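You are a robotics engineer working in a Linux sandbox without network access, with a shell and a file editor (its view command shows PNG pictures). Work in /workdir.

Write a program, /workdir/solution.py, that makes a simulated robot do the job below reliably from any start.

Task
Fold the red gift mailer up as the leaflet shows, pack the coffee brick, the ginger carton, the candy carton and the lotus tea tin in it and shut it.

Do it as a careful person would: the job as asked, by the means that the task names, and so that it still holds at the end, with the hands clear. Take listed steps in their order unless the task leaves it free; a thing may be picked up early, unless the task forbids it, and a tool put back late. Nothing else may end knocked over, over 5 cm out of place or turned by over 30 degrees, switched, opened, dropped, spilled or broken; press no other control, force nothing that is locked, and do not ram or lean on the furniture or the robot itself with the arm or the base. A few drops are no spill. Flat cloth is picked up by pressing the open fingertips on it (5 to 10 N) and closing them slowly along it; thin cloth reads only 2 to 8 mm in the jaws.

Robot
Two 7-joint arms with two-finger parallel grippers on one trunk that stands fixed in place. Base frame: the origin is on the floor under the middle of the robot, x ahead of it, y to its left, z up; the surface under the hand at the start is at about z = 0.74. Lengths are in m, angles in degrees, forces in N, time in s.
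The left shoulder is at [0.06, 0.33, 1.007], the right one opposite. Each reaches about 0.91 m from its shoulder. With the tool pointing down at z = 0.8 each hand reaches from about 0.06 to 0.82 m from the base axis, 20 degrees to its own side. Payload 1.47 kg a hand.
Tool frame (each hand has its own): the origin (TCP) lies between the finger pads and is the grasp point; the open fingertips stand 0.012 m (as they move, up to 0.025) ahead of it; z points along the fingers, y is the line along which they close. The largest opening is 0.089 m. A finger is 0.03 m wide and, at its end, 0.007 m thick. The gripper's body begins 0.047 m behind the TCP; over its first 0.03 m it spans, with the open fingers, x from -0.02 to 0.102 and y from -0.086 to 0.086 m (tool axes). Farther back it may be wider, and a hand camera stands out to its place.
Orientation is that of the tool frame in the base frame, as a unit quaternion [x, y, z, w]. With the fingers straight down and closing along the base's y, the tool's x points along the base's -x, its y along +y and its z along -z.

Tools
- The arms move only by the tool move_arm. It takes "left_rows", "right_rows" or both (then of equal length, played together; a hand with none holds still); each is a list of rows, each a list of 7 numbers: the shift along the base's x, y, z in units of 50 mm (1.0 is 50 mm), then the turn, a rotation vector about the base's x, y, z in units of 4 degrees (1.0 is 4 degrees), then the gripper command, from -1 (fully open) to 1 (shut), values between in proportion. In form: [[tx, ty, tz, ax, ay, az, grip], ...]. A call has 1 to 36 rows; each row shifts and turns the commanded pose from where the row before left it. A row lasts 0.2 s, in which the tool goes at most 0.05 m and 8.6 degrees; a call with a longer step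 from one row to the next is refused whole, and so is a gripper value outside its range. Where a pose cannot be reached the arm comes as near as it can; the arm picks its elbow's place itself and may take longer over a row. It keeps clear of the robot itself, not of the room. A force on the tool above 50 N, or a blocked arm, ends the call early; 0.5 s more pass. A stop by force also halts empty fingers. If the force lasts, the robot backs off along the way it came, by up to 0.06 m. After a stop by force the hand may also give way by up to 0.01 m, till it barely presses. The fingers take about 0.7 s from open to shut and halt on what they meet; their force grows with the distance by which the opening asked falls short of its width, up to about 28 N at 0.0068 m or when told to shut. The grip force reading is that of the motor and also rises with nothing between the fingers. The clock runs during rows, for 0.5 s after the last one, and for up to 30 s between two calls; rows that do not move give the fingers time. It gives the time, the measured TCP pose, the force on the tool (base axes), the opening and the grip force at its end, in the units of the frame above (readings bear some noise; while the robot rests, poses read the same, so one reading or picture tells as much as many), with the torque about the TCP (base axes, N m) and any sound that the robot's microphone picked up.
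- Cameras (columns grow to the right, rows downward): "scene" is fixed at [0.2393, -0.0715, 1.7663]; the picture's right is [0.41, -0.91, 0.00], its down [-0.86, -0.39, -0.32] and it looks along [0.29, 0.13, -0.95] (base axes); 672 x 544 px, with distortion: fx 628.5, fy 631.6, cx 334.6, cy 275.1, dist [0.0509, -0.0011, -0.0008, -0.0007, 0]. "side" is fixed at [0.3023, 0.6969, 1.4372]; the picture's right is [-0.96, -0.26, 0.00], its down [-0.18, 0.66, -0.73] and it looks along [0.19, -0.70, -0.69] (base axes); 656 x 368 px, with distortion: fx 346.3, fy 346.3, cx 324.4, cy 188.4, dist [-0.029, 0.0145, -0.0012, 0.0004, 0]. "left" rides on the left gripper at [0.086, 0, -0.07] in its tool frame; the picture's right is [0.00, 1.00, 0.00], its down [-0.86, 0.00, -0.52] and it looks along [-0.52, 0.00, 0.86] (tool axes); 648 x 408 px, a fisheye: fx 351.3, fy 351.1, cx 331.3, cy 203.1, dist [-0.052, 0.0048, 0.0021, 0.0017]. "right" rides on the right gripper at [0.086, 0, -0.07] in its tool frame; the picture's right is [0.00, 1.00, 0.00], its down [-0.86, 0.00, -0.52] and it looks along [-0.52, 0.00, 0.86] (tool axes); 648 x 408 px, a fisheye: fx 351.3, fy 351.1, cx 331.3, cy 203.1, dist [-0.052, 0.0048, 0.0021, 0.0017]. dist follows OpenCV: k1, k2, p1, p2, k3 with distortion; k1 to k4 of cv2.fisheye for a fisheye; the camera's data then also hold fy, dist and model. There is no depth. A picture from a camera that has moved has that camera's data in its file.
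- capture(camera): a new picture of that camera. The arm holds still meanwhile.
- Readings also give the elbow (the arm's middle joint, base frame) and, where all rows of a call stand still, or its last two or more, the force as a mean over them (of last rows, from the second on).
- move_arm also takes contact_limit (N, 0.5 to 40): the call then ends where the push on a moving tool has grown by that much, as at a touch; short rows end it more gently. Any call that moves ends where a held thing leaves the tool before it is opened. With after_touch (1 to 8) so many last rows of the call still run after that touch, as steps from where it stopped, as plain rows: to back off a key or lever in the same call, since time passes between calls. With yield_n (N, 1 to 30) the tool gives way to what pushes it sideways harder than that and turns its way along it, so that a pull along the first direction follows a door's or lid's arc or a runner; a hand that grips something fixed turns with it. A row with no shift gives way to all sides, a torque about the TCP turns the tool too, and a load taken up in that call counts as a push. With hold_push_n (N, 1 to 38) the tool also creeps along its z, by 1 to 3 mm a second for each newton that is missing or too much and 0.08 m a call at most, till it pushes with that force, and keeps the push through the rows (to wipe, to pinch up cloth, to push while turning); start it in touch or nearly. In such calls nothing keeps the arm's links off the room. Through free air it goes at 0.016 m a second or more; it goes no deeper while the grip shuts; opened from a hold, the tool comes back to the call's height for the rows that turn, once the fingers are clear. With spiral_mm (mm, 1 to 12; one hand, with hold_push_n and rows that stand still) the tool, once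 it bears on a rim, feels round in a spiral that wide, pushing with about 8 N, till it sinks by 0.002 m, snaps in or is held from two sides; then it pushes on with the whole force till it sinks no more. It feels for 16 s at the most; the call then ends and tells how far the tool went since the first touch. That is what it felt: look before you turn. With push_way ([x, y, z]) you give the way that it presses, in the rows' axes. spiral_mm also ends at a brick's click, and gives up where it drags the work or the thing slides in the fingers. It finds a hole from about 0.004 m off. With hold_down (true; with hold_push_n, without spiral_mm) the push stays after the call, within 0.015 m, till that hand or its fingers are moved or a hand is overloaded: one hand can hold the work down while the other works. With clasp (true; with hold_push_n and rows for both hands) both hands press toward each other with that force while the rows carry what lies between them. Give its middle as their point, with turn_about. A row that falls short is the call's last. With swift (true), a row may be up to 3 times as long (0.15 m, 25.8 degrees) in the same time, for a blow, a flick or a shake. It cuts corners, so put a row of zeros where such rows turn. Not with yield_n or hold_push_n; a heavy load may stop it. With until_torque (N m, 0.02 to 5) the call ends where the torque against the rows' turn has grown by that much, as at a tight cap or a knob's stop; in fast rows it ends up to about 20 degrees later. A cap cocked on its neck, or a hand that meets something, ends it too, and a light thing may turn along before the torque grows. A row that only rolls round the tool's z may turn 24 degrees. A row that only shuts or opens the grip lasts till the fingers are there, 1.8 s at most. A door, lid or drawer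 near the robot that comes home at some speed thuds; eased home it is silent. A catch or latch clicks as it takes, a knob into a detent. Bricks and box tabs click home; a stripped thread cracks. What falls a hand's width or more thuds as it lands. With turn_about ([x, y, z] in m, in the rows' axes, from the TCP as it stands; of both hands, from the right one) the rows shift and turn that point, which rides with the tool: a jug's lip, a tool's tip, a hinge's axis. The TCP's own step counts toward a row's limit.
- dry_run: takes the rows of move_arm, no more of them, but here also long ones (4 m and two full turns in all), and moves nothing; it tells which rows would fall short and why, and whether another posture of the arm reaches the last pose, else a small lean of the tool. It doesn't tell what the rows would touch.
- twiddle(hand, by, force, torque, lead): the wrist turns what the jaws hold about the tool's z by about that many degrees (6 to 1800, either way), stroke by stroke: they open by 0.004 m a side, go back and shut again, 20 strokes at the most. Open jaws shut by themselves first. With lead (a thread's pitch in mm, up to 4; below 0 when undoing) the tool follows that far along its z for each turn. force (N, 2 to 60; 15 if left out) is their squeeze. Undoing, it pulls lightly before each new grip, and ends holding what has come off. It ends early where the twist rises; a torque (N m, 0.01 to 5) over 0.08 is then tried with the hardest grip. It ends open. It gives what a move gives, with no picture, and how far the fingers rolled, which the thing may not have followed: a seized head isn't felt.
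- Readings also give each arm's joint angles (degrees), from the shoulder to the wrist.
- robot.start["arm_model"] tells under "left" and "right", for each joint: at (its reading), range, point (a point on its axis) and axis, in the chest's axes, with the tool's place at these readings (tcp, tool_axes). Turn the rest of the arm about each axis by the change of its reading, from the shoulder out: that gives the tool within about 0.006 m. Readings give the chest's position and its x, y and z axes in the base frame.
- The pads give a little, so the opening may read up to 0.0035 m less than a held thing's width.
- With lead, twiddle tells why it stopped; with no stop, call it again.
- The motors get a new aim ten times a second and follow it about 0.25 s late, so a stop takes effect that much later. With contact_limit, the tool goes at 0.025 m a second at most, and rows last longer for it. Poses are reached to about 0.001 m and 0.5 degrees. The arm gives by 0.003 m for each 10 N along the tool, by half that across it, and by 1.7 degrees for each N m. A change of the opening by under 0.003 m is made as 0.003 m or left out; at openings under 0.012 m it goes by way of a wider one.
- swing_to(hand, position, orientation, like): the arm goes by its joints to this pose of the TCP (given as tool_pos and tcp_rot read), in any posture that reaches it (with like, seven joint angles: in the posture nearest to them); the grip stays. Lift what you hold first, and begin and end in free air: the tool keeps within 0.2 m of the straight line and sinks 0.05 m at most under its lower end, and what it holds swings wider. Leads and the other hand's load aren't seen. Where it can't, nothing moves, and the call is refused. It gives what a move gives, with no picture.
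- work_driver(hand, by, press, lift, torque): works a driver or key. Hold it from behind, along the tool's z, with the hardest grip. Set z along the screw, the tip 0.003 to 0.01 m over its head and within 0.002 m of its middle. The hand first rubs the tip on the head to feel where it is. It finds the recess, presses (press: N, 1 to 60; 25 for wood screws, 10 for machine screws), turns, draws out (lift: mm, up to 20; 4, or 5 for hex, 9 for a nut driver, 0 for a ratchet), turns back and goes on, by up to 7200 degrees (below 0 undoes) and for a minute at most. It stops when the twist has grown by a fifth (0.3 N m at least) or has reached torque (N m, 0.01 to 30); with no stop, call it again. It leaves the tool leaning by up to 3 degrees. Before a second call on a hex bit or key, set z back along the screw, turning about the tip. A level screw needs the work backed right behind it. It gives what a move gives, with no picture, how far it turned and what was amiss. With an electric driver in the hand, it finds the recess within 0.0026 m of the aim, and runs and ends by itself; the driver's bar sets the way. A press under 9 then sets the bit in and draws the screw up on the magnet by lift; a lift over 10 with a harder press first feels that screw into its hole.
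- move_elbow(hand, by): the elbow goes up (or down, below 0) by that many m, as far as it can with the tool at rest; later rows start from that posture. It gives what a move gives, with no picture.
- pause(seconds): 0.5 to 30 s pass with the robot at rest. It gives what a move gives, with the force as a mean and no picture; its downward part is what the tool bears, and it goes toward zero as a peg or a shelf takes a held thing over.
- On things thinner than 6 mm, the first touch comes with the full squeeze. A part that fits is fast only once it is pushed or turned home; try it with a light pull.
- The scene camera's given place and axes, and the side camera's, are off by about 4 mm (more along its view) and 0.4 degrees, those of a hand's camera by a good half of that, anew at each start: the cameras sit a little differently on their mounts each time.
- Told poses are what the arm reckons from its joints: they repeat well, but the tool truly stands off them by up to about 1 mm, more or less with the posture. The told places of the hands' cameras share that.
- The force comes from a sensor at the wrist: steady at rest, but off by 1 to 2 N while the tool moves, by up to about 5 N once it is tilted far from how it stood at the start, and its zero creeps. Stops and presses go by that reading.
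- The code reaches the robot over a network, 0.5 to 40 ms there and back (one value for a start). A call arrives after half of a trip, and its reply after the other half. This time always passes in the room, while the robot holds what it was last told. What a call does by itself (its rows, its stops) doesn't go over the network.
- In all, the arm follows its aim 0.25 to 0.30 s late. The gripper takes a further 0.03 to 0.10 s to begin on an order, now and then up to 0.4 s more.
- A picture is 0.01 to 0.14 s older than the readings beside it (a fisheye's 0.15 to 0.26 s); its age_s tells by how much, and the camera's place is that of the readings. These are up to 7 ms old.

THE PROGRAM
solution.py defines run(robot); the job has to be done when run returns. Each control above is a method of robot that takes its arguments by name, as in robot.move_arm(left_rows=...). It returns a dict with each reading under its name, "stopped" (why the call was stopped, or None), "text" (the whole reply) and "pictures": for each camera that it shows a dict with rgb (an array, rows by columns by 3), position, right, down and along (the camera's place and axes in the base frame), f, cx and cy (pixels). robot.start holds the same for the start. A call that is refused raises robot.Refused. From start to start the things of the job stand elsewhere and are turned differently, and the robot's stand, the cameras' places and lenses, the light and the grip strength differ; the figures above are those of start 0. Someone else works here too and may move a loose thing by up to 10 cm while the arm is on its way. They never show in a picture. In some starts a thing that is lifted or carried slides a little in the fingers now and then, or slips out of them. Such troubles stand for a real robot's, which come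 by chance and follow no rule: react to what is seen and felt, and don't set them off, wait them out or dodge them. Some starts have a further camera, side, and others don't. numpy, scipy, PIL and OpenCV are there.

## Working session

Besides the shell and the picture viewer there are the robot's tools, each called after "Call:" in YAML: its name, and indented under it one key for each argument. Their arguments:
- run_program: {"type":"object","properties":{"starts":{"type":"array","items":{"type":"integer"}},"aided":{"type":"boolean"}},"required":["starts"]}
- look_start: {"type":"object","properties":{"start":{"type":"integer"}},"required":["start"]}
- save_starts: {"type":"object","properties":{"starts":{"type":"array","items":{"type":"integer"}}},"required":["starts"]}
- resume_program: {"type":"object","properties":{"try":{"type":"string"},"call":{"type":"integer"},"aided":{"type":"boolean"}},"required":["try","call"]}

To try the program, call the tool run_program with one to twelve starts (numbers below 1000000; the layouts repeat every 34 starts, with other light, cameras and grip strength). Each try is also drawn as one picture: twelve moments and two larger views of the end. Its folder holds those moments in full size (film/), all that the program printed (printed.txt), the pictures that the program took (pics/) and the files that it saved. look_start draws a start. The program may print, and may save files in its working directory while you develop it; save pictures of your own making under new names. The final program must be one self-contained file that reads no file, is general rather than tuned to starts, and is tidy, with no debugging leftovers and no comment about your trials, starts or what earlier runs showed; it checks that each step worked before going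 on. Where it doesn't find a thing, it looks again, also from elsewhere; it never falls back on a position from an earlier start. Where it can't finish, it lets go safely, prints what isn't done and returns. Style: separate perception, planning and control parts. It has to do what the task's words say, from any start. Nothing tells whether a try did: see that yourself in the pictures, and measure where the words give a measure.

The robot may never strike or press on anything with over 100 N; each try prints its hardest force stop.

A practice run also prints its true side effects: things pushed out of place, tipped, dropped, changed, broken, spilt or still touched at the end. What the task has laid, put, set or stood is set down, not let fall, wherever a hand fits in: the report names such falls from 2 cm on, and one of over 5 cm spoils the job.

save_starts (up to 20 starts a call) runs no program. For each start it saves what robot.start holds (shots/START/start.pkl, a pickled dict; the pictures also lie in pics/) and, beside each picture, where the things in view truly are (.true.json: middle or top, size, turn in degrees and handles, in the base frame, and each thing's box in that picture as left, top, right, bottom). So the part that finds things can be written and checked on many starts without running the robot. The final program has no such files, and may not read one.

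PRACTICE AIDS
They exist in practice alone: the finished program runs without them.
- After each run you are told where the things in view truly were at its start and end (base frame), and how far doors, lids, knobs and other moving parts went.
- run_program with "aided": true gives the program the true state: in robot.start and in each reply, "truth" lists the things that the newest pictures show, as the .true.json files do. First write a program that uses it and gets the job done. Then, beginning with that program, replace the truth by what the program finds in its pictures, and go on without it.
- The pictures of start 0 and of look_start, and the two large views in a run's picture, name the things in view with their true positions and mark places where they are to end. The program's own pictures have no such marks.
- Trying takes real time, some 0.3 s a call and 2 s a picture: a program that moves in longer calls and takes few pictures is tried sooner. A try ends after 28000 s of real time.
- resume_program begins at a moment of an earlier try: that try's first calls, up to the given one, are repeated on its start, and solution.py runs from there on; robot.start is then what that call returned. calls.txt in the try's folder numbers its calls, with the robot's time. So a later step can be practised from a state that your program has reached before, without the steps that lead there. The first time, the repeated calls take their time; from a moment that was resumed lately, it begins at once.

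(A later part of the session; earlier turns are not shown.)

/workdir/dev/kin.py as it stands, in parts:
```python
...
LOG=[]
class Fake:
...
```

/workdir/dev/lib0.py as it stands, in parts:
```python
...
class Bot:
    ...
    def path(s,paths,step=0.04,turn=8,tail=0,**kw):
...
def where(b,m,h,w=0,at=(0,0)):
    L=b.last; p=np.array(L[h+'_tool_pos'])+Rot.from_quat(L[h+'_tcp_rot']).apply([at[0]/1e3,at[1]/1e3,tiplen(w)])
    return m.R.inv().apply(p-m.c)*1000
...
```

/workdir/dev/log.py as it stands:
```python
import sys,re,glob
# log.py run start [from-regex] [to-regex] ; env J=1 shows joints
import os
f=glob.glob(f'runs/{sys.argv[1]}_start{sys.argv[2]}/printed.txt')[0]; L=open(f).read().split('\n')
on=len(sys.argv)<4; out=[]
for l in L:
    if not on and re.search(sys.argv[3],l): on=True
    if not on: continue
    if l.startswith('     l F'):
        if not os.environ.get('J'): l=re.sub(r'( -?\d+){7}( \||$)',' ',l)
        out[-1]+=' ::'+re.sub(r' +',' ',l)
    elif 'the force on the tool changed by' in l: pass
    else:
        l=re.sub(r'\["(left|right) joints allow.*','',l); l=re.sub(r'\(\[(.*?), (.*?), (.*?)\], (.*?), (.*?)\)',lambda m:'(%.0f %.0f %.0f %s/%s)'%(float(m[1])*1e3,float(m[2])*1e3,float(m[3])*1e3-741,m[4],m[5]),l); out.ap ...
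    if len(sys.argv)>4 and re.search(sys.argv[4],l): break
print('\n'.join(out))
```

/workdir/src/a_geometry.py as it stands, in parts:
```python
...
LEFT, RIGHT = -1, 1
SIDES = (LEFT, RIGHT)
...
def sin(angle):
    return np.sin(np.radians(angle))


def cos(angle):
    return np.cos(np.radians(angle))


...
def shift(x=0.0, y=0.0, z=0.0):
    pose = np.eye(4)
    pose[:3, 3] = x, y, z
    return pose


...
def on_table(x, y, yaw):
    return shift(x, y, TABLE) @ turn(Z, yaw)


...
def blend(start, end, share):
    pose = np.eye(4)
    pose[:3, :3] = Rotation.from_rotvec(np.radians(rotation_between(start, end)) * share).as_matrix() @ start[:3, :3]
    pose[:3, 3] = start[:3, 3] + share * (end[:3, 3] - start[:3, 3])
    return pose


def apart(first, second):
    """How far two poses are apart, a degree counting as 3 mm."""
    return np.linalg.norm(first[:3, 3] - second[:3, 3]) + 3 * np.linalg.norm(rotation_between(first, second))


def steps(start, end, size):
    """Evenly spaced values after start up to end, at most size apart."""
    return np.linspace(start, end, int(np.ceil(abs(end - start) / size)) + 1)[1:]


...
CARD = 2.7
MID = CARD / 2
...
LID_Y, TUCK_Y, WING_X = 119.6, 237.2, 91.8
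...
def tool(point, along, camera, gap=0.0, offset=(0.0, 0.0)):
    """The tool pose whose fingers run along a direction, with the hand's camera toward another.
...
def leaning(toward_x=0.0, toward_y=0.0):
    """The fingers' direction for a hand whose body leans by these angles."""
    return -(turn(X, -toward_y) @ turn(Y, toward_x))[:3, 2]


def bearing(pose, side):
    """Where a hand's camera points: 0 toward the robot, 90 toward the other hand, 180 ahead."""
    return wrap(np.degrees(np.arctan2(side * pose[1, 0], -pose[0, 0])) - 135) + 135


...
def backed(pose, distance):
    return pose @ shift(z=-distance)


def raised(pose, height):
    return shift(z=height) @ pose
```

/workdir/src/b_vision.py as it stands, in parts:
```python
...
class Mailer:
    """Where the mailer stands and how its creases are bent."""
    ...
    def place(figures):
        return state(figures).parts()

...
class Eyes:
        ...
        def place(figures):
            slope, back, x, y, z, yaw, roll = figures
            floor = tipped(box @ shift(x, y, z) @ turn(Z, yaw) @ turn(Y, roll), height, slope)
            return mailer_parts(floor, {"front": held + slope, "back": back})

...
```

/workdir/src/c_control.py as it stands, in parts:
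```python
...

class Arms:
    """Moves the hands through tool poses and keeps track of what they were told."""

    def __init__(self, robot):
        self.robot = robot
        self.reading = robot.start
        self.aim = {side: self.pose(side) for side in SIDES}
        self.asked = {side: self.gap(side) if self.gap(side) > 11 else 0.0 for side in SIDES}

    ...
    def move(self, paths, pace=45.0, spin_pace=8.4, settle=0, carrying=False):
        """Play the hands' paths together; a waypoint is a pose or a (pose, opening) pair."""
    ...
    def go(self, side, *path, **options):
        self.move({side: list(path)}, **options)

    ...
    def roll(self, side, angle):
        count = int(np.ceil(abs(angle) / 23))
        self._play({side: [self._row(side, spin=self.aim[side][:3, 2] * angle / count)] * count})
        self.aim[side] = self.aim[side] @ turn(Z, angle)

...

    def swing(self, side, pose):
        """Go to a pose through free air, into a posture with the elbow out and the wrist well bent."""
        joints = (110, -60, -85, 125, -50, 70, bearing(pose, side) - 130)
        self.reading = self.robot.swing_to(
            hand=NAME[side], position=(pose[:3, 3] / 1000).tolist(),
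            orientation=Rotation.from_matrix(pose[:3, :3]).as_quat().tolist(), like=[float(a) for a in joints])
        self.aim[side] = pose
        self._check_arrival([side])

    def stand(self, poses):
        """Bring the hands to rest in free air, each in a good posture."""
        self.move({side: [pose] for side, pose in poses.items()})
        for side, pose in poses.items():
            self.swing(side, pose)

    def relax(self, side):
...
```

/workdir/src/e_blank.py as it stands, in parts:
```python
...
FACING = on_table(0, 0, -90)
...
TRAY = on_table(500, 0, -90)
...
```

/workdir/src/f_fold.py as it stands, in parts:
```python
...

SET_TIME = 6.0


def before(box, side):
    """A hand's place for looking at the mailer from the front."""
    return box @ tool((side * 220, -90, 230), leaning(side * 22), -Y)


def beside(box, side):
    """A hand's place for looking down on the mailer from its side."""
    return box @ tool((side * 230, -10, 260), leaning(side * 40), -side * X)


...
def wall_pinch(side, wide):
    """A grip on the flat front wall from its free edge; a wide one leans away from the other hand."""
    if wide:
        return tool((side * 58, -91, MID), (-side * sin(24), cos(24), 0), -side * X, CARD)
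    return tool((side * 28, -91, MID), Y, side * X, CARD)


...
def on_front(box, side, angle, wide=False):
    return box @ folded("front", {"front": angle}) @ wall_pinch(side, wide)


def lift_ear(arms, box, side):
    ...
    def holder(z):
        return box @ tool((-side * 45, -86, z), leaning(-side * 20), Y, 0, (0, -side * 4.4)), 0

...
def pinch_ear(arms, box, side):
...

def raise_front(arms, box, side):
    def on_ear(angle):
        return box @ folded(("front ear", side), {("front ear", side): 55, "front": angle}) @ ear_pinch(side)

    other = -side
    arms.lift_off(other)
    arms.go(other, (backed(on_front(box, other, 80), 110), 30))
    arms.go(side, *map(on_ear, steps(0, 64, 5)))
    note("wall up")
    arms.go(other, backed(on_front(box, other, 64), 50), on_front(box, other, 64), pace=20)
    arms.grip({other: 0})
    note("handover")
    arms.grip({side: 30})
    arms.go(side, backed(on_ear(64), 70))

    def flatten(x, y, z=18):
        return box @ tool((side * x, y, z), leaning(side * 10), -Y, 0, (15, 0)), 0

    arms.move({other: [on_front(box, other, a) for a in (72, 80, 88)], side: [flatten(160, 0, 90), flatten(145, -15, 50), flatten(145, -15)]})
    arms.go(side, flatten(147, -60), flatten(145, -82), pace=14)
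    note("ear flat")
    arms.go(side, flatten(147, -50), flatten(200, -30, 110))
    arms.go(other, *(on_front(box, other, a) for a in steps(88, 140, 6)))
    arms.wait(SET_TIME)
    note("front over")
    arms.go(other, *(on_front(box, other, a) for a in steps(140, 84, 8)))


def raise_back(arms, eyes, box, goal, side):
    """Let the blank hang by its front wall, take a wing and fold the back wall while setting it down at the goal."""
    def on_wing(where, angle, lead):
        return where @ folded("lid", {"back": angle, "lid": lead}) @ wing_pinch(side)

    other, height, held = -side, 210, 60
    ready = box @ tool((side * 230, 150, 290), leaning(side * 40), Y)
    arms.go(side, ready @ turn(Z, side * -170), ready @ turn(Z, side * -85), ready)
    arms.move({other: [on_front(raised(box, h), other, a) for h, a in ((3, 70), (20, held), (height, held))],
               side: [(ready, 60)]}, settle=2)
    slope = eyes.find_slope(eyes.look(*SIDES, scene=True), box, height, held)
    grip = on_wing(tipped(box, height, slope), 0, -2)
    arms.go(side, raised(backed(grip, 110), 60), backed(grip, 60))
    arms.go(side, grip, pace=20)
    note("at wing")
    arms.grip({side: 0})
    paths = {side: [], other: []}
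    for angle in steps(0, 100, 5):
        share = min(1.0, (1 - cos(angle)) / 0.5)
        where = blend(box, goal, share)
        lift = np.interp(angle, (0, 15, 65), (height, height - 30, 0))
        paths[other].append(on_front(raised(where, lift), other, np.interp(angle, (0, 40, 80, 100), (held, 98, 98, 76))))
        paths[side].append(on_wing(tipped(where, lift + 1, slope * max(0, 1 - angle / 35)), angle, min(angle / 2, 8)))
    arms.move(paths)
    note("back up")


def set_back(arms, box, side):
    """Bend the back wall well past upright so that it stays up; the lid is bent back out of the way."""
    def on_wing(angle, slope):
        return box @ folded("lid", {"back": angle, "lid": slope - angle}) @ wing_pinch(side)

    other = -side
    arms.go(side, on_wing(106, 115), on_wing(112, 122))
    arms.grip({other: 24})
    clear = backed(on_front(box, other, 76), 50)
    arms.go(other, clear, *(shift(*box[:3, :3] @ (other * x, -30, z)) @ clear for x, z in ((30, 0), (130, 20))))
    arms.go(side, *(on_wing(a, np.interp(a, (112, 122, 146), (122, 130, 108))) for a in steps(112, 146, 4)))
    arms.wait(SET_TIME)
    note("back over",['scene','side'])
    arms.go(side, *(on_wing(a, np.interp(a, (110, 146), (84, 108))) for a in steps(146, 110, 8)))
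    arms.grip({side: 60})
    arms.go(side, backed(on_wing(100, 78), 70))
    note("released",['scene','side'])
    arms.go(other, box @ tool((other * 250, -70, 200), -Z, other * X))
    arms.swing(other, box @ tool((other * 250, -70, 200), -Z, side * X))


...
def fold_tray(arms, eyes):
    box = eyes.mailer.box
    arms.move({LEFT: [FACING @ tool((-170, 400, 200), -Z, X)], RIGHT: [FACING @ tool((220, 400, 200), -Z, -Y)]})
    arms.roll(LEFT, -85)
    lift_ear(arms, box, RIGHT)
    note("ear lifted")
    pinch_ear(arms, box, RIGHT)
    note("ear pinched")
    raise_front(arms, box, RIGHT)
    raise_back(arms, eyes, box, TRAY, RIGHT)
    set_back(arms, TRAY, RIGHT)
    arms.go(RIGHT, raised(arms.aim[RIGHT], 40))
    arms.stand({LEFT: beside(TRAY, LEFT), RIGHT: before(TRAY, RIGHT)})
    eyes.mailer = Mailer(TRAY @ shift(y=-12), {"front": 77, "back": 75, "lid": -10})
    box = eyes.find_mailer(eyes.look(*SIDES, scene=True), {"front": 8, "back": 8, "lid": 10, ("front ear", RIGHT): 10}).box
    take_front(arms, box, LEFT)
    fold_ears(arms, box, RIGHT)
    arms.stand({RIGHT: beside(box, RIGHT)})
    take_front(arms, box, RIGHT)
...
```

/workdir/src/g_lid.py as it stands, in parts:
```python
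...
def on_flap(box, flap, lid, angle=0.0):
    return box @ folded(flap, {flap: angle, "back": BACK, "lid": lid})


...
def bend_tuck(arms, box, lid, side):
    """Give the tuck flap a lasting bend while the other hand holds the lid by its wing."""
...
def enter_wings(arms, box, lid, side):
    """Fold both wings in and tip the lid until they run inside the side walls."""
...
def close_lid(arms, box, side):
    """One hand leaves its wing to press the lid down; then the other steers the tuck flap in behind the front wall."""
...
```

```bash
cd /workdir && cat > dev/jsim.py <<'EOF'
"""Stand-in robot with joints (pseudo-inverse IK)."""
import sys,re; sys.path.insert(0,'/workdir/dev')
from kin import *
import kin, arm
G=kin.__dict__; G['report']=lambda *a:None; G['LAST']={}; G['print']=lambda *a,**k:None
A={h:arm.Arm(h) for h in('left','right')}
def err(a,q,P):
    t,Q,Pt,Ax=a.fk(q); e=np.r_[P[:3,3]/1e3-t,0.3*cv2.Rodrigues(P[:3,:3]@Q.T)[0][:,0]]
    return e,np.r_[np.cross(Ax,t-Pt).T,0.3*Ax.T],Pt
def solve(a,q,P,n=3,pull=None):
    q=np.array(q,float)
    for k in range(n):
        e,J,_=err(a,q,P); m=np.minimum(q-a.rg[:,0],a.rg[:,1]-q); w=np.ones(7)
        for r in range(2):
            Ji=w[:,None]*J.T@np.linalg.inv((J*w)@J.T+1e-4*np.eye(6)); dq=Ji@e
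            out=np.sign(dq)==np.sign(q-a.rg.mean(1)); w=np.where(out,np.clip(m/15,0.01,1),1)
        if pull is not None and k<n-4: dq+=(np.eye(7)-Ji@J)@np.radians(pull-q)*0.5
        q=np.clip(q+np.degrees(np.clip(dq,-.3,.3)),*a.rg.T)
    return q
def seg(p,q,r,s):
    u=np.linspace(0,1,7)[:,None]; return np.linalg.norm((p+(q-p)*u)[:,None]-(r+(s-r)*u)[None],axis=2).min()
class JF(Fake):
    class Refused(Exception): pass
    def __init__(s):
        Fake.__init__(s); s.q={h:solve(A[h],(60,-30,-30,122,-15,78,-147),s.P[h],20) for h in s.P}; s.reset(); s.lines=[]; s.hist=[]; s.start=s.read()
    def read(s):
        r=Fake.read(s)
        for h in s.P:
            if hasattr(s,'q'): r[h+'_joint angles']=list(s.q[h])
            if s.w[h]>25: r[h+'_grip_width']+=0.005
            if s.w[h]<1: r[h+'_grip_width']=0.003
        return r
    def reset(s): s.tr={h:[] for h in s.P}; s.near=999
    def track(s,h,P0,P1):
        for f in(.5,1): s.q[h]=solve(A[h],s.q[h],blend(P0,P1,f))
        s.log(h)
    def log(s,h):
        e,J,Pt=err(A[h],s.q[h],s.P[h]); s.tr[h].append([*s.q[h],np.linalg.norm(e)*1e3,min(Pt[3,2],Pt[4,2],Pt[6,2])*1e3-740,np.linalg.svd(J,compute_uv=False)[-1]*1e3])
    def move_arm(s,**k):
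        n=len(LOG); prev=dict(s.P); Fake.move_arm(s,**k)
        for e in LOG[n:]:
            for h in s.P:
                if h+'_rows' in k and apart(prev[h],e[h][0])>.01:
                    keep=s.P[h]; s.P[h]=e[h][0]; s.track(h,prev[h],e[h][0]); s.P[h]=keep
                prev[h]=e[h][0]
            s.hist.append({h:(s.q[h].copy(),*e[h]) for h in s.P})
        return s.read()
    def swing_to(s,hand,position,orientation,like):
        Fake.swing_to(s,hand,position,orientation,like); s.q[hand]=solve(A[hand],like,s.P[hand],25,np.array(like)); s.log(hand); return s.read()
    def note(s,tag,*a):
        for h,t in s.tr.items():
            if t:
                t=np.array(t); lo,hi=t.min(0),t.max(0); m=np.minimum(lo[:7]-A[h].rg[:,0],A[h].rg[:,1]-hi[:7])
                flag=(' LIMIT%d'%(np.argmin(m)+1) if m.min()<10 else '')+(' SHORT %.0f'%hi[7] if hi[7]>2 else '')+(' LOW %.0f'%lo[8] if lo[8]<110 else '')+(' SING' if lo[9]<25 else '')
                s.lines.append((tag,h,m.min(),lo[9],lo[8],hi[7],f'{tag:14s} {h[0]} '+' '.join((f'{a:.0f}..{b:.0f}' if b-a>2 else f'{a:.0f}').rjust(10) for a,b in zip(lo[:7],hi[:7]))+' s%3.0f'%lo[9]+flag,flag))
        s.reset()
    def show(s,only=None,flags=False):
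        for l in s.lines:
            if (not only or l[1]==only) and (l[7] or not flags): __import__('builtins').print(l[6])
class E:
    def __init__(s,box): s.mailer=Mailer(box); s.goods={}
    def look(s,*a,**k): return []
    def find_mailer(s,v,loose=(),expected=None):
        s.mailer=Mailer(s.mailer.box,{**s.mailer.angles,**(expected or {})}); return s.mailer
    def find_slope(s,*a): return -16
def fresh():
    LOG.clear(); rb=JF(); G['note']=rb.note; return rb,Arms(rb)
EOF
cat > dev/j1.py <<'EOF'
from jsim import *
import jsim
from builtins import print
for q in ((164,-63,-143,136,-37,-90,-132),(166,-61,-144,136,-34,-89,-128),(169,-92,-116,26,-12,121,-137),(89,-101,-104,132,-65,56,-152),(136,-77,-116,100,-10,82,-133)):
    t,Q,P,_=A['right'].fk(np.array(q,float)); print(q,np.round(np.r_[P[2:],[t]]*1e3-(0,0,740)).astype(int).tolist())
EOF
python dev/j1.py; J=1 python dev/log.py 051 0 'tuck pinched' | grep -v miss | cut -c1-220 | head -12
```

```text
(164, -63, -143, 136, -37, -90, -132) [[311, -402, 400], [338, -377, 363], [324, -189, 66], [324, -189, 66], [416, -165, 145], [528, -68, 169]]
(166, -61, -144, 136, -34, -89, -128) [[309, -392, 409], [336, -367, 372], [326, -187, 71], [326, -187, 71], [419, -160, 147], [531, -63, 167]]
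(169, -92, -116, 26, -12, 121, -137) [[347, -386, 257], [356, -339, 234], [703, -333, 187], [703, -333, 187], [680, -236, 115], [568, -153, 61]]
(89, -101, -104, 132, -65, 56, -152) [[55, -618, 211], [106, -616, 199], [406, -439, 159], [406, -439, 159], [474, -341, 125], [475, -226, 29]]
(136, -77, -116, 100, -10, 82, -133) [[265, -528, 333], [302, -498, 310], [558, -307, 164], [558, -307, 164], [537, -205, 98], [426, -119, 45]]
```

```bash
cd /workdir && cp -r src old/src2 && python - <<'EOF'
import re
p='src/f_fold.py'; s=open(p).read()
s=s.replace('''    return tool((side * 28, -91, MID), Y, side * X, CARD)''','''    return tool((side * 28, -91, MID), Y, -side * X, CARD)''')
s=s.replace('''leaning(-side * 20), Y, 0, (0, -side * 4.4)), 0''','''leaning(-side * 20), -Y, 0, (0, side * 4.4)), 0''')
s=s.replace('''    arms.go(side, backed(on_ear(64), 70))
''','''    arms.go(side, on_ear(64) @ shift(x=55, z=-20))
''')
s=s.replace('''def raise_back(arms, eyes, box, goal, side):''','''def raise_back(arms, eyes, start, goal, side):''')
s=s.replace('''    other, height, held = -side, 210, 60
''','''    other, box, height, held = -side, HANGING, 210, 60
''')
s=s.replace('''    arms.move({other: [on_front(raised(box, h), other, a) for h, a in ((3, 70), (20, held), (height, held))],
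''','''    lifting = ((start, 3, 70), (start, 20, held), (start, 90, held), (box, height, held))
    arms.move({other: [on_front(raised(where, lift), other, angle) for where, lift, angle in lifting],
''')
s=s.replace('''SET_TIME = 6.0
''','''SET_TIME = 6.0
HANGING = on_table(430, 0, -90)
''')
s=s.replace('''    arms.move({LEFT: [FACING @ tool((-170, 400, 200), -Z, X)], RIGHT: [FACING @ tool((220, 400, 200), -Z, -Y)]})
    arms.roll(LEFT, -85)
''','''    arms.stand({side: FACING @ tool((side * 200, 420, 200), -Z, -Y) for side in SIDES})
''')
open(p,'w').write(s)
EOF
cat > dev/j2.py <<'EOF'
from jsim import *
from builtins import print
def lift(arms,box,side):
    other=-side
    def pad(x, z, lean=4.0): return box @ tool((side * x, -86, z), leaning(side * lean), -Y, 60, (0, -side * 30)), 60
    def holder(z): return box @ tool((-side * 45, -86, z), leaning(-side * 20), -Y, 0, (0, side * 4.4)), 0
    arms.move({other: [holder(40)], side: [pad(162, 40)]}); arms.move({other:[holder(3)],side:[pad(160,0)]}); arms.go(side,pad(165,36,14))
G['lift_ear']=lift
if __name__=='__main__':
  for x0 in(420,575):
    rb,arms=fresh(); e=E(on_table(x0,-2,-89)); fold_tray(arms,e); rb.lines=rb.lines[:(20 if x0<500 else 99)]; print(x0); rb.show()
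EOF
python dev/j2.py
```

```text
420
ear lifted     l    59..131   -56..-21  -105..-36   125..149   -79..-14     31..83  -151..-89 s 82
ear lifted     r    59..119   -56..-21   -96..-36   125..156   -71..-14     47..83  -151..-99 s110
ear pinched    r    87..101   -70..-61  -108..-91   157..161   -82..-70     31..43 -130..-114 s 76
wall up        l   118..126   -52..-24   -98..-63   139..151   -73..-39     34..53    -95..-9 s 89
wall up        r   100..125   -87..-71 -109..-103   111..156   -73..-23     35..80 -125..-120 s 90 LOW 94
handover       l   112..117     -22..9   -62..-58   143..150   -60..-43     16..48     -4..17 s 52
ear flat       l    84..111      7..11   -60..-37   139..150     -50..9     16..31    -49..10 s 51
ear flat       r   109..122   -85..-58  -106..-84   114..152   -72..-19     51..83 -122..-107 s119
front over     l     46..80     14..51   -35..-23    84..134     17..36     39..99   -77..-57 s 98
front over     r    97..112   -61..-58   -94..-76   143..147   -71..-56     52..66 -123..-110 s126
at wing        l    52..118    -35..43   -64..-26    94..149    -66..35     18..89    -77..23 s 50
at wing        r    97..134   -85..-31  -116..-75    70..137    -52..22     68..87    -136..3 s 76
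back up        l   114..158   -47..-31  -116..-47   114..138   -64..-34     40..69     -25..3 s 88
back up        r   103..134   -93..-80 -113..-101    82..131    -20..21     32..71  -104..-12 s 90
back over      l    95..153   -38..-20  -109..-65   133..153   -60..-50     39..49    -16..-5 s 60
back over      r     93..99   -98..-93 -110..-104   135..142   -31..-22     25..29 -122..-107 s124
released       r   100..110   -92..-86 -105..-100   112..135    -19..-6     31..53  -102..-83 s119
back ear       l    93..151  -116..-41  -102..-28   122..153   -84..-38    35..156  -175..-13 s 93 LIMIT2 SHORT 74
back ear       r    89..119   -95..-71  -105..-61   110..136    -68..-4     39..79  -153..-80 s108
front ear      r    98..134   -93..-61  -105..-78   123..148   -73..-54     39..63 -147..-107 s108
575
ear lifted     l    59..138   -65..-21  -108..-36   122..134   -68..-14     43..83 -151..-111 s114
ear lifted     r    59..134   -61..-21  -106..-36   124..134   -68..-14     54..83 -151..-115 s116
ear pinched    r   109..117   -77..-66 -106..-100        129   -66..-62     40..50 -137..-126 s111
wall up        l   135..150   -63..-30 -104..-100   116..125   -65..-45     44..57  -112..-21 s 91
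wall up        r   117..153   -92..-78 -108..-102    60..127   -60..-19    45..103 -135..-129 s 63 LOW 94
handover       l   150..166   -33..-24 -125..-105   121..130   -82..-49     39..51    -17..11 s 91 LIMIT1
ear flat       l   161..165   -47..-33 -125..-119   108..125   -81..-52     40..56    -21..10 s102 LIMIT1
ear flat       r   127..149   -89..-62  -106..-99    64..123   -66..-17    56..103 -133..-121 s 70
front over     l   163..175   -90..-51  -120..-93    32..102   -58..-37    62..120   -42..-26 s 20 LIMIT1 SHORT 120 SING
front over     r   122..130   -63..-59  -104..-94   112..116   -65..-55     58..69 -134..-125 s121
at wing        l   141..175   -91..-61   -94..-56    40..136  -107..-60    79..117    -39..15 s 34 LIMIT1 SHORT 81
at wing        r   106..135   -84..-29  -117..-77    70..110    -49..24     68..87    -138..1 s 76
back up        l   142..150   -82..-62   -90..-57   110..135   -94..-66     82..97    -10..14 s134
back up        r   103..135   -91..-79 -114..-101    82..131    -17..23     31..71  -106..-13 s 90
back over      l   114..145   -79..-74   -87..-72   130..150   -90..-83     84..88      -4..8 s135
back over      r    93..100   -96..-91 -110..-104   135..142   -28..-19     24..29 -125..-109 s126
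released       r   100..110   -90..-84 -105..-101   112..135    -16..-3     30..53  -105..-85 s119
back ear       l    95..151  -116..-56  -102..-28   122..150   -84..-38    35..156  -175..-13 s 93 LIMIT2 SHORT 74
back ear       r    89..119   -95..-69  -105..-61   110..136    -68..-2     39..78  -153..-82 s108
front ear      r    98..134   -93..-61  -105..-78   123..148   -73..-54     39..63 -147..-107 s108
ears           r   119..134   -65..-61  -101..-88   124..132   -70..-61     55..62 -115..-109 s128
back ear       l   104..118  -102..-61  -102..-89   109..141   -75..-57     42..66  -150..-21 s113
back ear       r    87..124   -78..-59  -102..-69   124..144   -78..-22     35..74  -112..-13 s 93
front ear      l    99..133  -100..-72  -102..-78   123..148   -79..-60     46..70 -144..-104 s115
ears           l   120..133   -74..-70   -97..-85   124..131   -77..-67     63..70 -112..-106 s134
ears done      l    90..117   -78..-70   -84..-69   124..129   -63..-30     69..74  -108..-50 s133
ears done      r    88..118   -85..-61   -95..-58   136..142   -67..-43     42..88  -128..-21 s113
back taken     r    96..144   -67..-51  -107..-65   111..135   -77..-46     53..75 -126..-101 s117
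ears pinched   l    97..138   -78..-70   -95..-70   117..123   -78..-40     75..84  -107..-55 s134
pushed         l        138        -74        -96        119        -78         78       -105 s137
pushed         r    86..137   -78..-46  -101..-69   124..127   -73..-20     55..74  -105..-50 s120
pushed         l        138        -74        -96        119        -79         77       -105 s138
under          l   131..138   -79..-74        -96   119..123        -80     71..77 -108..-105 s138
under          r     83..94  -112..-81  -101..-70   125..131   -73..-41     67..80  -153..-58 s131 LIMIT2
over           l   133..138   -77..-74        -96   119..121        -80     73..77 -107..-105 s138
over           r    88..138  -112..-75   -99..-81   117..134   -76..-72     67..86 -147..-104 s131 LIMIT2
down           r        139   -79..-76   -94..-89        117   -82..-77     81..85       -104 s138
nearly         r        138        -79        -94        119        -82         81       -104 s140
squeezed       r        138        -79        -94        119        -82         81       -104 s140
rolled         r        137   -79..-75   -94..-86        118   -82..-74     81..87       -105 s138
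seated 44      r        137        -76   -90..-86        118   -78..-74     84..87       -105 s138
under          l    83..137  -108..-70  -102..-84   117..133   -75..-65     63..83 -155..-106 s131 LIMIT2
under          r   129..137   -82..-75   -91..-86   118..124   -81..-74     77..87 -108..-104 s138
over           l    88..138  -108..-71  -100..-83   118..134   -73..-69     63..83 -148..-105 s132 LIMIT2
over           r   132..137   -80..-77        -91   119..122        -80     79..83 -107..-104 s140
down           l        138   -74..-72   -96..-91        118   -79..-74     77..81       -105 s136
nearly         l        138        -74        -96        119        -79         77       -104 s138
squeezed       l        138        -74        -96        120        -79         77       -105 s138
rolled         l        136   -74..-70   -96..-88        118   -79..-71     77..83       -106 s136
seated 44      l        137        -72   -92..-88        118   -75..-71     80..83       -106 s136
tray           l    88..137   -86..-70   -88..-58   118..138   -71..-43     79..90 -128..-106 s136
tray           r    88..137   -90..-73   -87..-57   117..138   -76..-43     79..93 -128..-105 s137
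```

```bash
cd /workdir && python - <<'EOF'
p='src/c_control.py'; s=open(p).read()
s=s.replace('''    def swing(self, side, pose):
        """Go to a pose through free air, into a posture with the elbow out and the wrist well bent."""
        joints = (110, -60, -85, 125, -50, 70, bearing(pose, side) - 130)
''','''    def swing(self, side, pose, elbow=ELBOW):
        """Go to a pose through free air, into a posture with the wrist well bent and the elbow up (0) or out (1)."""
        joints = (50 + 60 * elbow, -15 - 45 * elbow, -20 - 65 * elbow, 125, -50 * elbow, 70, bearing(pose, side) - 150 + 20 * elbow)
''')
s=s.replace('''    def stand(self, poses):''','''    def stand(self, poses, elbow=ELBOW):''').replace("self.swing(side, pose)\n","self.swing(side, pose, elbow)\n")
s=s.replace('''class Arms:''','''ELBOW = 1.0


class Arms:''')
open(p,'w').write(s)
p='src/f_fold.py'; s=open(p).read()
s=s.replace('''    arms.go(other, box @ tool((other * 250, -70, 200), -Z, other * X))
    arms.swing(other, box @ tool((other * 250, -70, 200), -Z, side * X))
''','')
s=s.replace('''def raise_front(arms, box, side):
''','''def raise_front(arms, box, near, side):
''')
s=s.replace('''    arms.go(other, *(on_front(box, other, a) for a in steps(88, 140, 6)))
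''','''    arms.go(other, on_front(near, other, 88), pace=20)
    arms.go(other, *(on_front(near, other, a) for a in steps(88, 140, 6)))
''').replace('''(on_front(box, other, a) for a in steps(140, 84, 8))''','''(on_front(near, other, a) for a in steps(140, 84, 8))''')
s=s.replace('''    raise_front(arms, box, RIGHT)
    raise_back(arms, eyes, box, TRAY, RIGHT)
''','''    near = min(box, TRAY, key=lambda place: place[0, 3])
    raise_front(arms, box, near, RIGHT)
    raise_back(arms, eyes, near, TRAY, RIGHT)
''')
open(p,'w').write(s)
EOF
cat > dev/j3.py <<'EOF'
from j2 import *
def first(arms,e,el,er,tray):
    box=e.mailer.box
    for side,el in((LEFT,el),(RIGHT,er)): arms.swing(side,FACING @ tool((side * 200, 420, 200), -Z, -Y),el)
    G['note']('x'); rb.lines.clear()
    lift(arms,box,RIGHT); G['note']('ear lifted'); pinch_ear(arms,box,RIGHT); G['note']('ear pinched')
    near=min(box,tray,key=lambda p:p[0,3]); raise_front(arms,box,near,RIGHT); raise_back(arms,e,near,tray,RIGHT); set_back(arms,tray,RIGHT)
    arms.go(RIGHT, raised(arms.aim[RIGHT], 40)); arms.move({LEFT: [beside(tray, LEFT)], RIGHT: [before(tray, RIGHT)]}); G['note']('stand')
if __name__=='__main__':
  for el in(0,.25,.5,.75,1,1.25):
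    for x0,t in((420,500),(470,500),(520,500),(575,520)):
        rb,arms=fresh(); e=E(on_table(x0,-2,-89))
        try: first(arms,e,el,el,on_table(t,0,-90))
        except Trouble as x: print(x)
        print(el,x0,' | '.join('%s lim %.0f@%s sing %.0f@%s low %.0f'%(h[0],*min((l[2],l[0]) for l in rb.lines if l[1]==h),*min((l[3],l[0]) for l in rb.lines if l[1]==h),min(l[4] for l in rb.lines if l[1]==h)) for h in('left','right')))
EOF
python dev/j3.py
```

```text
0 420 l lim 0@ear lifted sing 35@wall up low 133 | r lim 0@ear pinched sing 23@ear flat low 94
0 470 l lim 0@ear lifted sing 35@handover low 133 | r lim 0@ear lifted sing 35@front over low 94
0 520 l lim 0@ear lifted sing 51@front over low 133 | r lim 0@ear lifted sing 59@at wing low 94
0 575 l lim 0@ear lifted sing 21@front over low 133 | r lim 0@ear lifted sing 62@wall up low 94
0.25 420 l lim 0@ear lifted sing 32@ear lifted low 133 | r lim 0@ear pinched sing 23@ear flat low 94
0.25 470 l lim 0@ear lifted sing 35@handover low 133 | r lim 0@ear lifted sing 35@front over low 94
0.25 520 l lim 0@ear lifted sing 51@front over low 133 | r lim 0@ear lifted sing 59@at wing low 94
0.25 575 l lim 0@ear lifted sing 21@front over low 133 | r lim 0@ear lifted sing 62@wall up low 94
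0.5 420 l lim 24@ear lifted sing 44@wall up low 133 | r lim 6@ear pinched sing 12@ear lifted low 94
0.5 470 l lim 10@stand sing 28@wall up low 133 | r lim 2@ear pinched sing 20@ear lifted low 94
0.5 520 l lim 0@front over sing 41@wall up low 134 | r lim 7@ear pinched sing 27@ear lifted low 94
0.5 575 l lim 0@front over sing 43@front over low 135 | r lim 10@ear pinched sing 42@ear lifted low 94
0.75 420 l lim 13@stand sing 48@back up low 133 | r lim 18@ear pinched sing 59@ear pinched low 94
0.75 470 l lim 3@stand sing 35@back over low 133 | r lim 25@back over sing 75@at wing low 94
0.75 520 l lim 0@front over sing 26@wall up low 134 | r lim 25@back over sing 75@at wing low 94
0.75 575 l lim 0@front over sing 43@front over low 135 | r lim 20@wall up sing 63@wall up low 94
1 420 l lim 17@back up sing 50@at wing low 133 | r lim 18@back over sing 76@ear pinched low 94
1 470 l lim 19@back up sing 6@at wing low 133 | r lim 18@back over sing 76@at wing low 94
1 520 l lim 0@front over sing 53@handover low 134 | r lim 19@back over sing 76@at wing low 94
1 575 l lim 0@front over sing 43@front over low 135 | r lim 19@back over sing 63@wall up low 94
1.25 420 l lim 9@front over sing 50@at wing low 133 | r lim 11@back over sing 76@at wing low 94
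1.25 470 l lim 3@front over sing 75@front over low 133 | r lim 11@back over sing 76@at wing low 94
1.25 520 l lim 0@front over sing 55@front over low 134 | r lim 11@back over sing 76@at wing low 94
1.25 575 l lim 0@front over sing 43@front over low 135 | r lim 11@back over sing 63@wall up low 94
```

```bash
cd /workdir && python - <<'EOF'
p='src/c_control.py'; s=open(p).read()
s=s.replace('''(50 + 60 * elbow, -15 - 45 * elbow, -20 - 65 * elbow, 125''','''(60 * elbow - 130, 15 + 45 * elbow, 160 - 65 * elbow, 125''')
open(p,'w').write(s)
EOF
sed -i 's/for el in(0,.25,.5,.75,1,1.25)/for el in(.75,.9,1,1.1,1.25)/' dev/j3.py; python dev/j3.py; python dev/j2.py
```

```text
0.75 420 l lim 11@front over sing 47@back up low 133 | r lim 18@ear pinched sing 59@ear pinched low 94
0.75 470 l lim 8@front over sing 40@back over low 133 | r lim 27@back over sing 75@at wing low 94
0.75 520 l lim 23@back over sing 26@wall up low 133 | r lim 27@back over sing 75@at wing low 94
0.75 575 l lim 27@back over sing 21@front over low 133 | r lim 27@back over sing 63@wall up low 94
0.9 420 l lim 16@front over sing 35@back over low 133 | r lim 20@ear pinched sing 65@ear pinched low 94
0.9 470 l lim 10@front over sing 37@at wing low 133 | r lim 23@back over sing 76@at wing low 94
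0.9 520 l lim 23@back over sing 38@handover low 133 | r lim 23@back over sing 76@at wing low 94
0.9 575 l lim 27@back over sing 21@front over low 133 | r lim 23@back over sing 63@wall up low 94
1 420 l lim 18@front over sing 50@at wing low 133 | r lim 20@back over sing 76@ear pinched low 94
1 470 l lim 11@front over sing 10@at wing low 133 | r lim 20@back over sing 76@at wing low 94
1 520 l lim 23@back over sing 36@at wing low 133 | r lim 21@back over sing 76@at wing low 94
1 575 l lim 26@back over sing 20@front over low 133 | r lim 21@back over sing 63@wall up low 94
1.1 420 l lim 20@front over sing 33@handover low 133 | r lim 17@back over sing 76@at wing low 94
1.1 470 l lim 23@back over sing 20@at wing low 133 | r lim 17@back over sing 76@at wing low 94
1.1 520 l lim 28@back over sing 48@at wing low 133 | r lim 18@back over sing 76@at wing low 94
1.1 575 l lim 31@back over sing 20@front over low 133 | r lim 18@back over sing 63@wall up low 94
1.25 420 l lim 29@back over sing 49@at wing low 133 | r lim 13@back over sing 76@at wing low 94
1.25 470 l lim 29@back over sing 68@at wing low 133 | r lim 13@back over sing 76@at wing low 94
1.25 520 l lim 29@back over sing 51@front over low 133 | r lim 13@back over sing 76@at wing low 94
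1.25 575 l lim 32@front over sing 20@front over low 133 | r lim 13@back over sing 63@wall up low 94
420
ear lifted     l    -77..61    -26..56   -37..116   125..149   -79..-14     31..83  -151..-89 s 82
ear lifted     r    -78..61    -26..56   -37..116   125..156   -71..-14     47..83  -151..-99 s110
ear pinched    r   -93..-79     61..70     72..89   157..161   -82..-70     31..43 -130..-114 s 76
wall up        l   -62..-54     24..52    82..117   139..151   -73..-39     34..53    -95..-9 s 89
wall up        r   -80..-55     71..87     71..77   111..156   -73..-23     35..80 -125..-120 s 90 LOW 94
handover       l   -68..-63     -9..22   118..122   143..150   -60..-43     16..48     -4..17 s 52
ear flat       l   -96..-69    -11..-7   120..143   139..150     -50..9     16..31    -49..10 s 51
ear flat       r   -72..-58     58..85     74..96   114..152   -72..-19     51..83 -122..-107 s119
front over     l -134..-100   -51..-13   145..157    84..134     17..36     39..99   -77..-57 s 98
front over     r   -84..-68     58..61    86..104   144..147   -71..-56     52..66 -123..-110 s126
at wing        l  -128..-62    -43..35   116..154    94..150    -66..35     18..89    -77..24 s 50
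at wing        r   -83..-46     31..85    64..105    70..137    -52..22     68..87    -136..3 s 76
back up        l   -66..-22     31..47    64..133   114..138   -64..-34     40..69     -25..3 s 88
back up        r   -77..-46     80..93     67..79    82..131    -20..21     32..71  -104..-12 s 90
back over      l   -85..-27     20..38    71..115   133..153   -60..-50     39..49    -16..-5 s 60
back over      r   -87..-81     93..98     70..76   135..142   -31..-22     25..29 -122..-107 s124
released       r   -80..-70     86..92     75..80   112..135    -19..-6     31..53  -102..-83 s119
back ear       l   -92..-56     42..77    78..115   122..152   -78..-32     35..73   -55..-13 s 93
back ear       r   -91..-61     71..95    75..119   110..136    -69..-4     39..79  -153..-80 s108
front ear      r   -82..-46     61..93    75..102   123..148   -73..-54     39..63 -147..-107 s108
575
ear lifted     l    -77..61    -26..65   -37..116   122..134   -68..-14     43..83 -151..-111 s114
ear lifted     r    -77..61    -26..61   -37..116   124..134   -68..-14     54..83 -151..-115 s116
ear pinched    r   -71..-63     66..77     74..80        129   -66..-62     40..50 -137..-126 s111
wall up        l   -45..-30     30..63     76..80   116..125   -65..-45     44..56  -112..-21 s 91
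wall up        r   -63..-27     78..92     72..78    60..127   -60..-19    45..103 -135..-129 s 63 LOW 94
handover       l   -30..-14     24..33     54..75   121..130   -82..-49     39..51    -17..11 s 91
ear flat       l   -19..-14     33..47     55..61   108..125   -80..-52     40..56    -21..10 s102
ear flat       r   -53..-31     62..89     74..81    64..123   -66..-17    56..103 -133..-121 s 70
front over     l     -24..2     40..78     57..67    52..123   -52..-24    50..109   -44..-15 s 51
front over     r   -58..-50     59..63     76..86   112..116   -65..-55     58..69 -134..-125 s121
at wing        l    -26..12    -33..71     42..70    69..146    -81..-3     21..97    -41..22 s 36
at wing        r   -74..-45     29..84    63..103    70..110    -49..24     68..87    -138..1 s 76
back up        l      6..20    -31..25     20..41   116..142     -35..1     24..58   -50..-20 s 78
back up        r   -77..-45     79..91     66..79    82..131    -17..23     31..71  -106..-13 s 90
back over      l     17..19    -18..10     14..25   136..158    -29..-6     27..30   -54..-24 s 77
back over      r   -87..-80     91..96     70..76   135..142   -28..-19     24..29 -125..-109 s126
released       r   -80..-70     84..90     75..79   112..135    -16..-3     30..53  -105..-85 s119
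back ear       l    -85..25    -21..77   -31..110   122..157    -78..38     29..73  -110..-13 s 93
back ear       r   -91..-61     69..95    75..119   110..136    -69..-2     39..78  -153..-82 s108
front ear      r   -82..-46     61..93    75..102   123..148   -73..-54     39..63 -147..-107 s108
ears           r   -61..-46     61..65     79..92   124..132   -70..-61     55..62 -115..-109 s128
back ear       l   -76..-62    61..102     78..91   109..141   -75..-57     42..66  -150..-21 s113
back ear       r   -93..-56     59..78    78..111   124..144   -79..-22     35..74  -112..-13 s 93
front ear      l   -81..-47    72..100    78..102   123..148   -79..-60     46..70 -144..-104 s115
ears           l   -60..-47     70..74     83..95   124..131   -77..-67     63..70 -112..-106 s134
ears done      l   -90..-63     70..78    96..111   124..129   -63..-30     69..74  -108..-50 s133
ears done      r   -92..-62     61..85    85..122   136..142   -67..-43     42..88  -128..-21 s113
back taken     r   -85..-36     51..67    73..115   112..135   -77..-46     53..75 -126..-101 s117
ears pinched   l   -83..-42     70..78    85..110   117..123   -78..-40     75..84  -107..-55 s134
pushed         l        -42         74         84        119        -78         78       -105 s137
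pushed         r   -94..-43     46..78    79..111   124..127   -73..-20     55..74  -105..-50 s120
pushed         l        -42         74         84        119        -79         77       -105 s138
under          l   -49..-42     74..79         84   119..123        -80     71..77 -108..-105 s138
under          r   -98..-86    81..113    80..110   125..131   -73..-41     68..80  -153..-58 s131 LIMIT2
over           l   -47..-42     74..77         84   119..121        -80     73..77 -107..-105 s138
over           r   -93..-42    76..113     81..99   117..134   -77..-73     68..87 -147..-104 s131 LIMIT2
down           r        -41     77..80     86..92        117   -83..-77     82..86       -104 s139
nearly         r        -42         80         86        119        -83         82       -104 s140
squeezed       r        -42         80         87        119        -82         82       -104 s141
rolled         r        -43     75..80     87..95        118   -82..-75     82..87       -105 s139
seated 44      r        -43         75     91..95        118   -79..-75     85..87       -105 s139
under          l   -97..-43    70..109     78..96   117..133   -75..-65     64..83 -155..-106 s132 LIMIT2
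under          r   -51..-43     75..83     90..95   118..124   -81..-75     78..87 -108..-104 s139
over           l   -92..-42    71..108     80..98   118..134   -74..-70     64..83 -148..-105 s132 LIMIT2
over           r   -48..-43     78..81         90   119..122        -81     80..84 -106..-104 s140
down           l        -42     72..75     84..90        118   -79..-74     78..81       -105 s136
nearly         l        -42         75         84        119        -79         78       -104 s138
squeezed       l        -42         75         84        120        -79         78       -104 s138
rolled         l        -44     71..75     84..93        118   -79..-72     78..83       -106 s136
seated 44      l        -43         71     88..92        118   -75..-72     80..83       -106 s136
tray           l   -92..-43     71..87    92..122   118..138   -72..-43     79..90 -128..-106 s136
tray           r   -92..-43     73..91    93..123   117..138   -76..-43     79..94 -128..-105 s138
```

```bash
cd /workdir && cat > dev/j4.py <<'EOF'
from j2 import *
def lid(el,A_=60,x0=489):
    global rb
    def on_tuck(box, side, lid, tuck=0.0):
        return on_flap(box, "tuck", lid, tuck) @ tool((side * 58, TUCK_Y + 23, MID), (-side * sin(A_), -cos(A_), 0), -side * X, CARD)
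    G['on_tuck']=on_tuck
    rb,arms=fresh(); box=on_table(x0,0,-90)
    for side in SIDES: arms.swing(side,beside(box,side),el)
    rb.note('x'); rb.lines.clear()
    bend_tuck(arms, box, -11, RIGHT); enter_wings(arms, box, -11, RIGHT); close_lid(arms, box, RIGHT)
    arms.move({side: [beside(box, side)] for side in SIDES}); rb.note('end')
def summ(): return ' | '.join('%s lim %.0f@%s sing %.0f@%s low %.0f'%(h[0],*min((l[2],l[0]) for l in rb.lines if l[1]==h),*min((l[3],l[0]) for l in rb.lines if l[1]==h),min(l[4] for l in rb.lines if l[1]==h)) for h in('left','right'))
if __name__=='__main__':
    for a in(50,60,70):
        for el in(.75,1,1.25): lid(el,a); print(a,el,summ())
    lid(1,65); rb.show()
EOF
python dev/j4.py; grep -h goal runs/05[34]*/printed.txt
```

```text
50 0.75 l lim 4@lid half sing 37@wings in low 112 | r lim 0@lid tipped sing 6@wings pinched low 72
50 1 l lim 6@lid half sing 29@lid half low 112 | r lim 0@end sing 10@presser on low 107
50 1.25 l lim 8@lid half sing 32@lid half low 112 | r lim 0@end sing 10@presser on low 107
60 0.75 l lim 4@lid half sing 37@wings in low 112 | r lim 4@presser on sing 17@presser on low 77
60 1 l lim 6@lid half sing 29@lid half low 112 | r lim 4@presser on sing 15@presser on low 80
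60 1.25 l lim 8@lid half sing 32@lid half low 112 | r lim 0@end sing 10@presser on low 75
70 0.75 l lim 4@lid half sing 37@wings in low 112 | r lim 0@tuck over sing 26@presser on low 112
70 1 l lim 6@lid half sing 29@lid half low 112 | r lim 0@tuck over sing 26@presser on low 112
70 1.25 l lim 8@lid half sing 32@lid half low 112 | r lim 0@tuck over sing 26@presser on low 112
tuck pinched   l   -80..-56     76..79    88..106   102..120   -43..-39     63..72   -49..-47 s114
tuck pinched   r   -81..-57     80..91    93..106   106..120   -37..-33     50..69   -52..-50 s116
tuck over      r   -74..-59    92..118     69..92   113..134   -91..-40     -1..46  -150..-54 s 21 LIMIT2 LOW 104 SING
tuck left      r   -82..-67    82..106     69..83   135..143   -73..-46    -10..12 -135..-101 s 36
wings pinched  r   -82..-54     58..82     77..93    96..141   -42..-17     16..73   -98..-60 s100
wings in       l   -65..-38     17..76     70..87   112..134   -63..-45     21..56    -38..79 s 64
wings in       r    -61..-9      6..57     38..78   114..140   -48..-12      8..46    -53..70 s 30
lid tipped     l    -37..-2      7..34     52..68   133..152  -136..-70     27..97    89..159 s 61
lid tipped     r     -7..14      4..26     34..40   134..151  -130..-62     22..90    84..165 s 62 LIMIT7
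presser on     r    -14..34    -17..33     -9..45    83..168   -128..10      3..93    12..172 s 23 LIMIT7 SING
lid half       l     -58..0    -45..33     55..98   116..168 -161..-124   -32..103   119..169 s 29 LIMIT7
lid half       r         34         29         -3         96          9         57         27 s104
tuck pushed    l   -69..-60        -46   100..107   113..115 -151..-149   -31..-27   120..123 s103
tuck in        l        -69        -47        107        113       -149        -27        120 s102
tuck in        r         35         28         -3    98..103          9     51..56         27 s107
guide off      l   -62..-33   -48..-30    65..105   118..138 -166..-148   -26..-23   115..123 s 73 LIMIT5
pressed        r         36         28         -3        103          9         49         28 s111
pressed front  r     36..39     20..27         -3   102..114          8     46..52     28..31 s111
shut           r         39     16..19         -2        110          8     50..55         31 s118
end            l   -28..-11    -24..21     10..56    93..137 -167..-143   -77..-24    67..111 s 50 LIMIT5
end            r     26..37    -13..11    -33..-2   116..134      8..36     44..73   -109..22 s110
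goal [420.   0.]
goal [425.   0.]
goal [425.   0.]
goal [475.   0.]
goal [420.   0.]
goal [575.   0.]
goal [420.   0.]
goal [425.   0.]
goal [425.   0.]
goal [475.   0.]
goal [420.   0.]
goal [575.   0.]
```

```bash
cd /workdir && cat > dev/j5.py <<'EOF'
from j2 import *
def score(rb,h):
    L=[l for l in rb.lines if l[1]==h]; return min(l[2] for l in L),min(l[3] for l in L),min(l[4] for l in L),max(l[5] for l in L)
box=on_table(495,0,-90)
for a in(-15,0,15,30,55,70,85):
  for cam in(1,-1):
    for el in(.4,.7,1,1.3):
        rb,arms=fresh(); side=RIGHT
        def on(t): return on_flap(box,"tuck",-11,t) @ tool((side*(45 if a<50 else 60),TUCK_Y+22,MID),(-side*sin(a),-cos(a),0),cam*np.array((-side*cos(a),sin(a),0)),CARD)
        arms.swing(side,backed(on(0),80),el); rb.note('x'); rb.lines.clear()
        try: arms.go(side,*map(on,np.r_[0,steps(0,112,8),steps(112,64,8)])); arms.go(side,backed(on(64),65))
        except Trouble: pass
        rb.note('tuck'); s=score(rb,'right')
        if s[0]>12 and s[1]>35: print(a,cam,el,rb.lines[0][6],'low %.0f'%s[2])
EOF
python dev/j5.py
```

```text
0 1 0.4 tuck           r  -146..-99    -44..10   143..162    49..138   -125..17    22..101    -70..85 s 43 low 141
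0 1 0.7 tuck           r    -62..-1     23..60    51..112    46..142  -151..-48    50..110    -43..58 s 41 low 141
```

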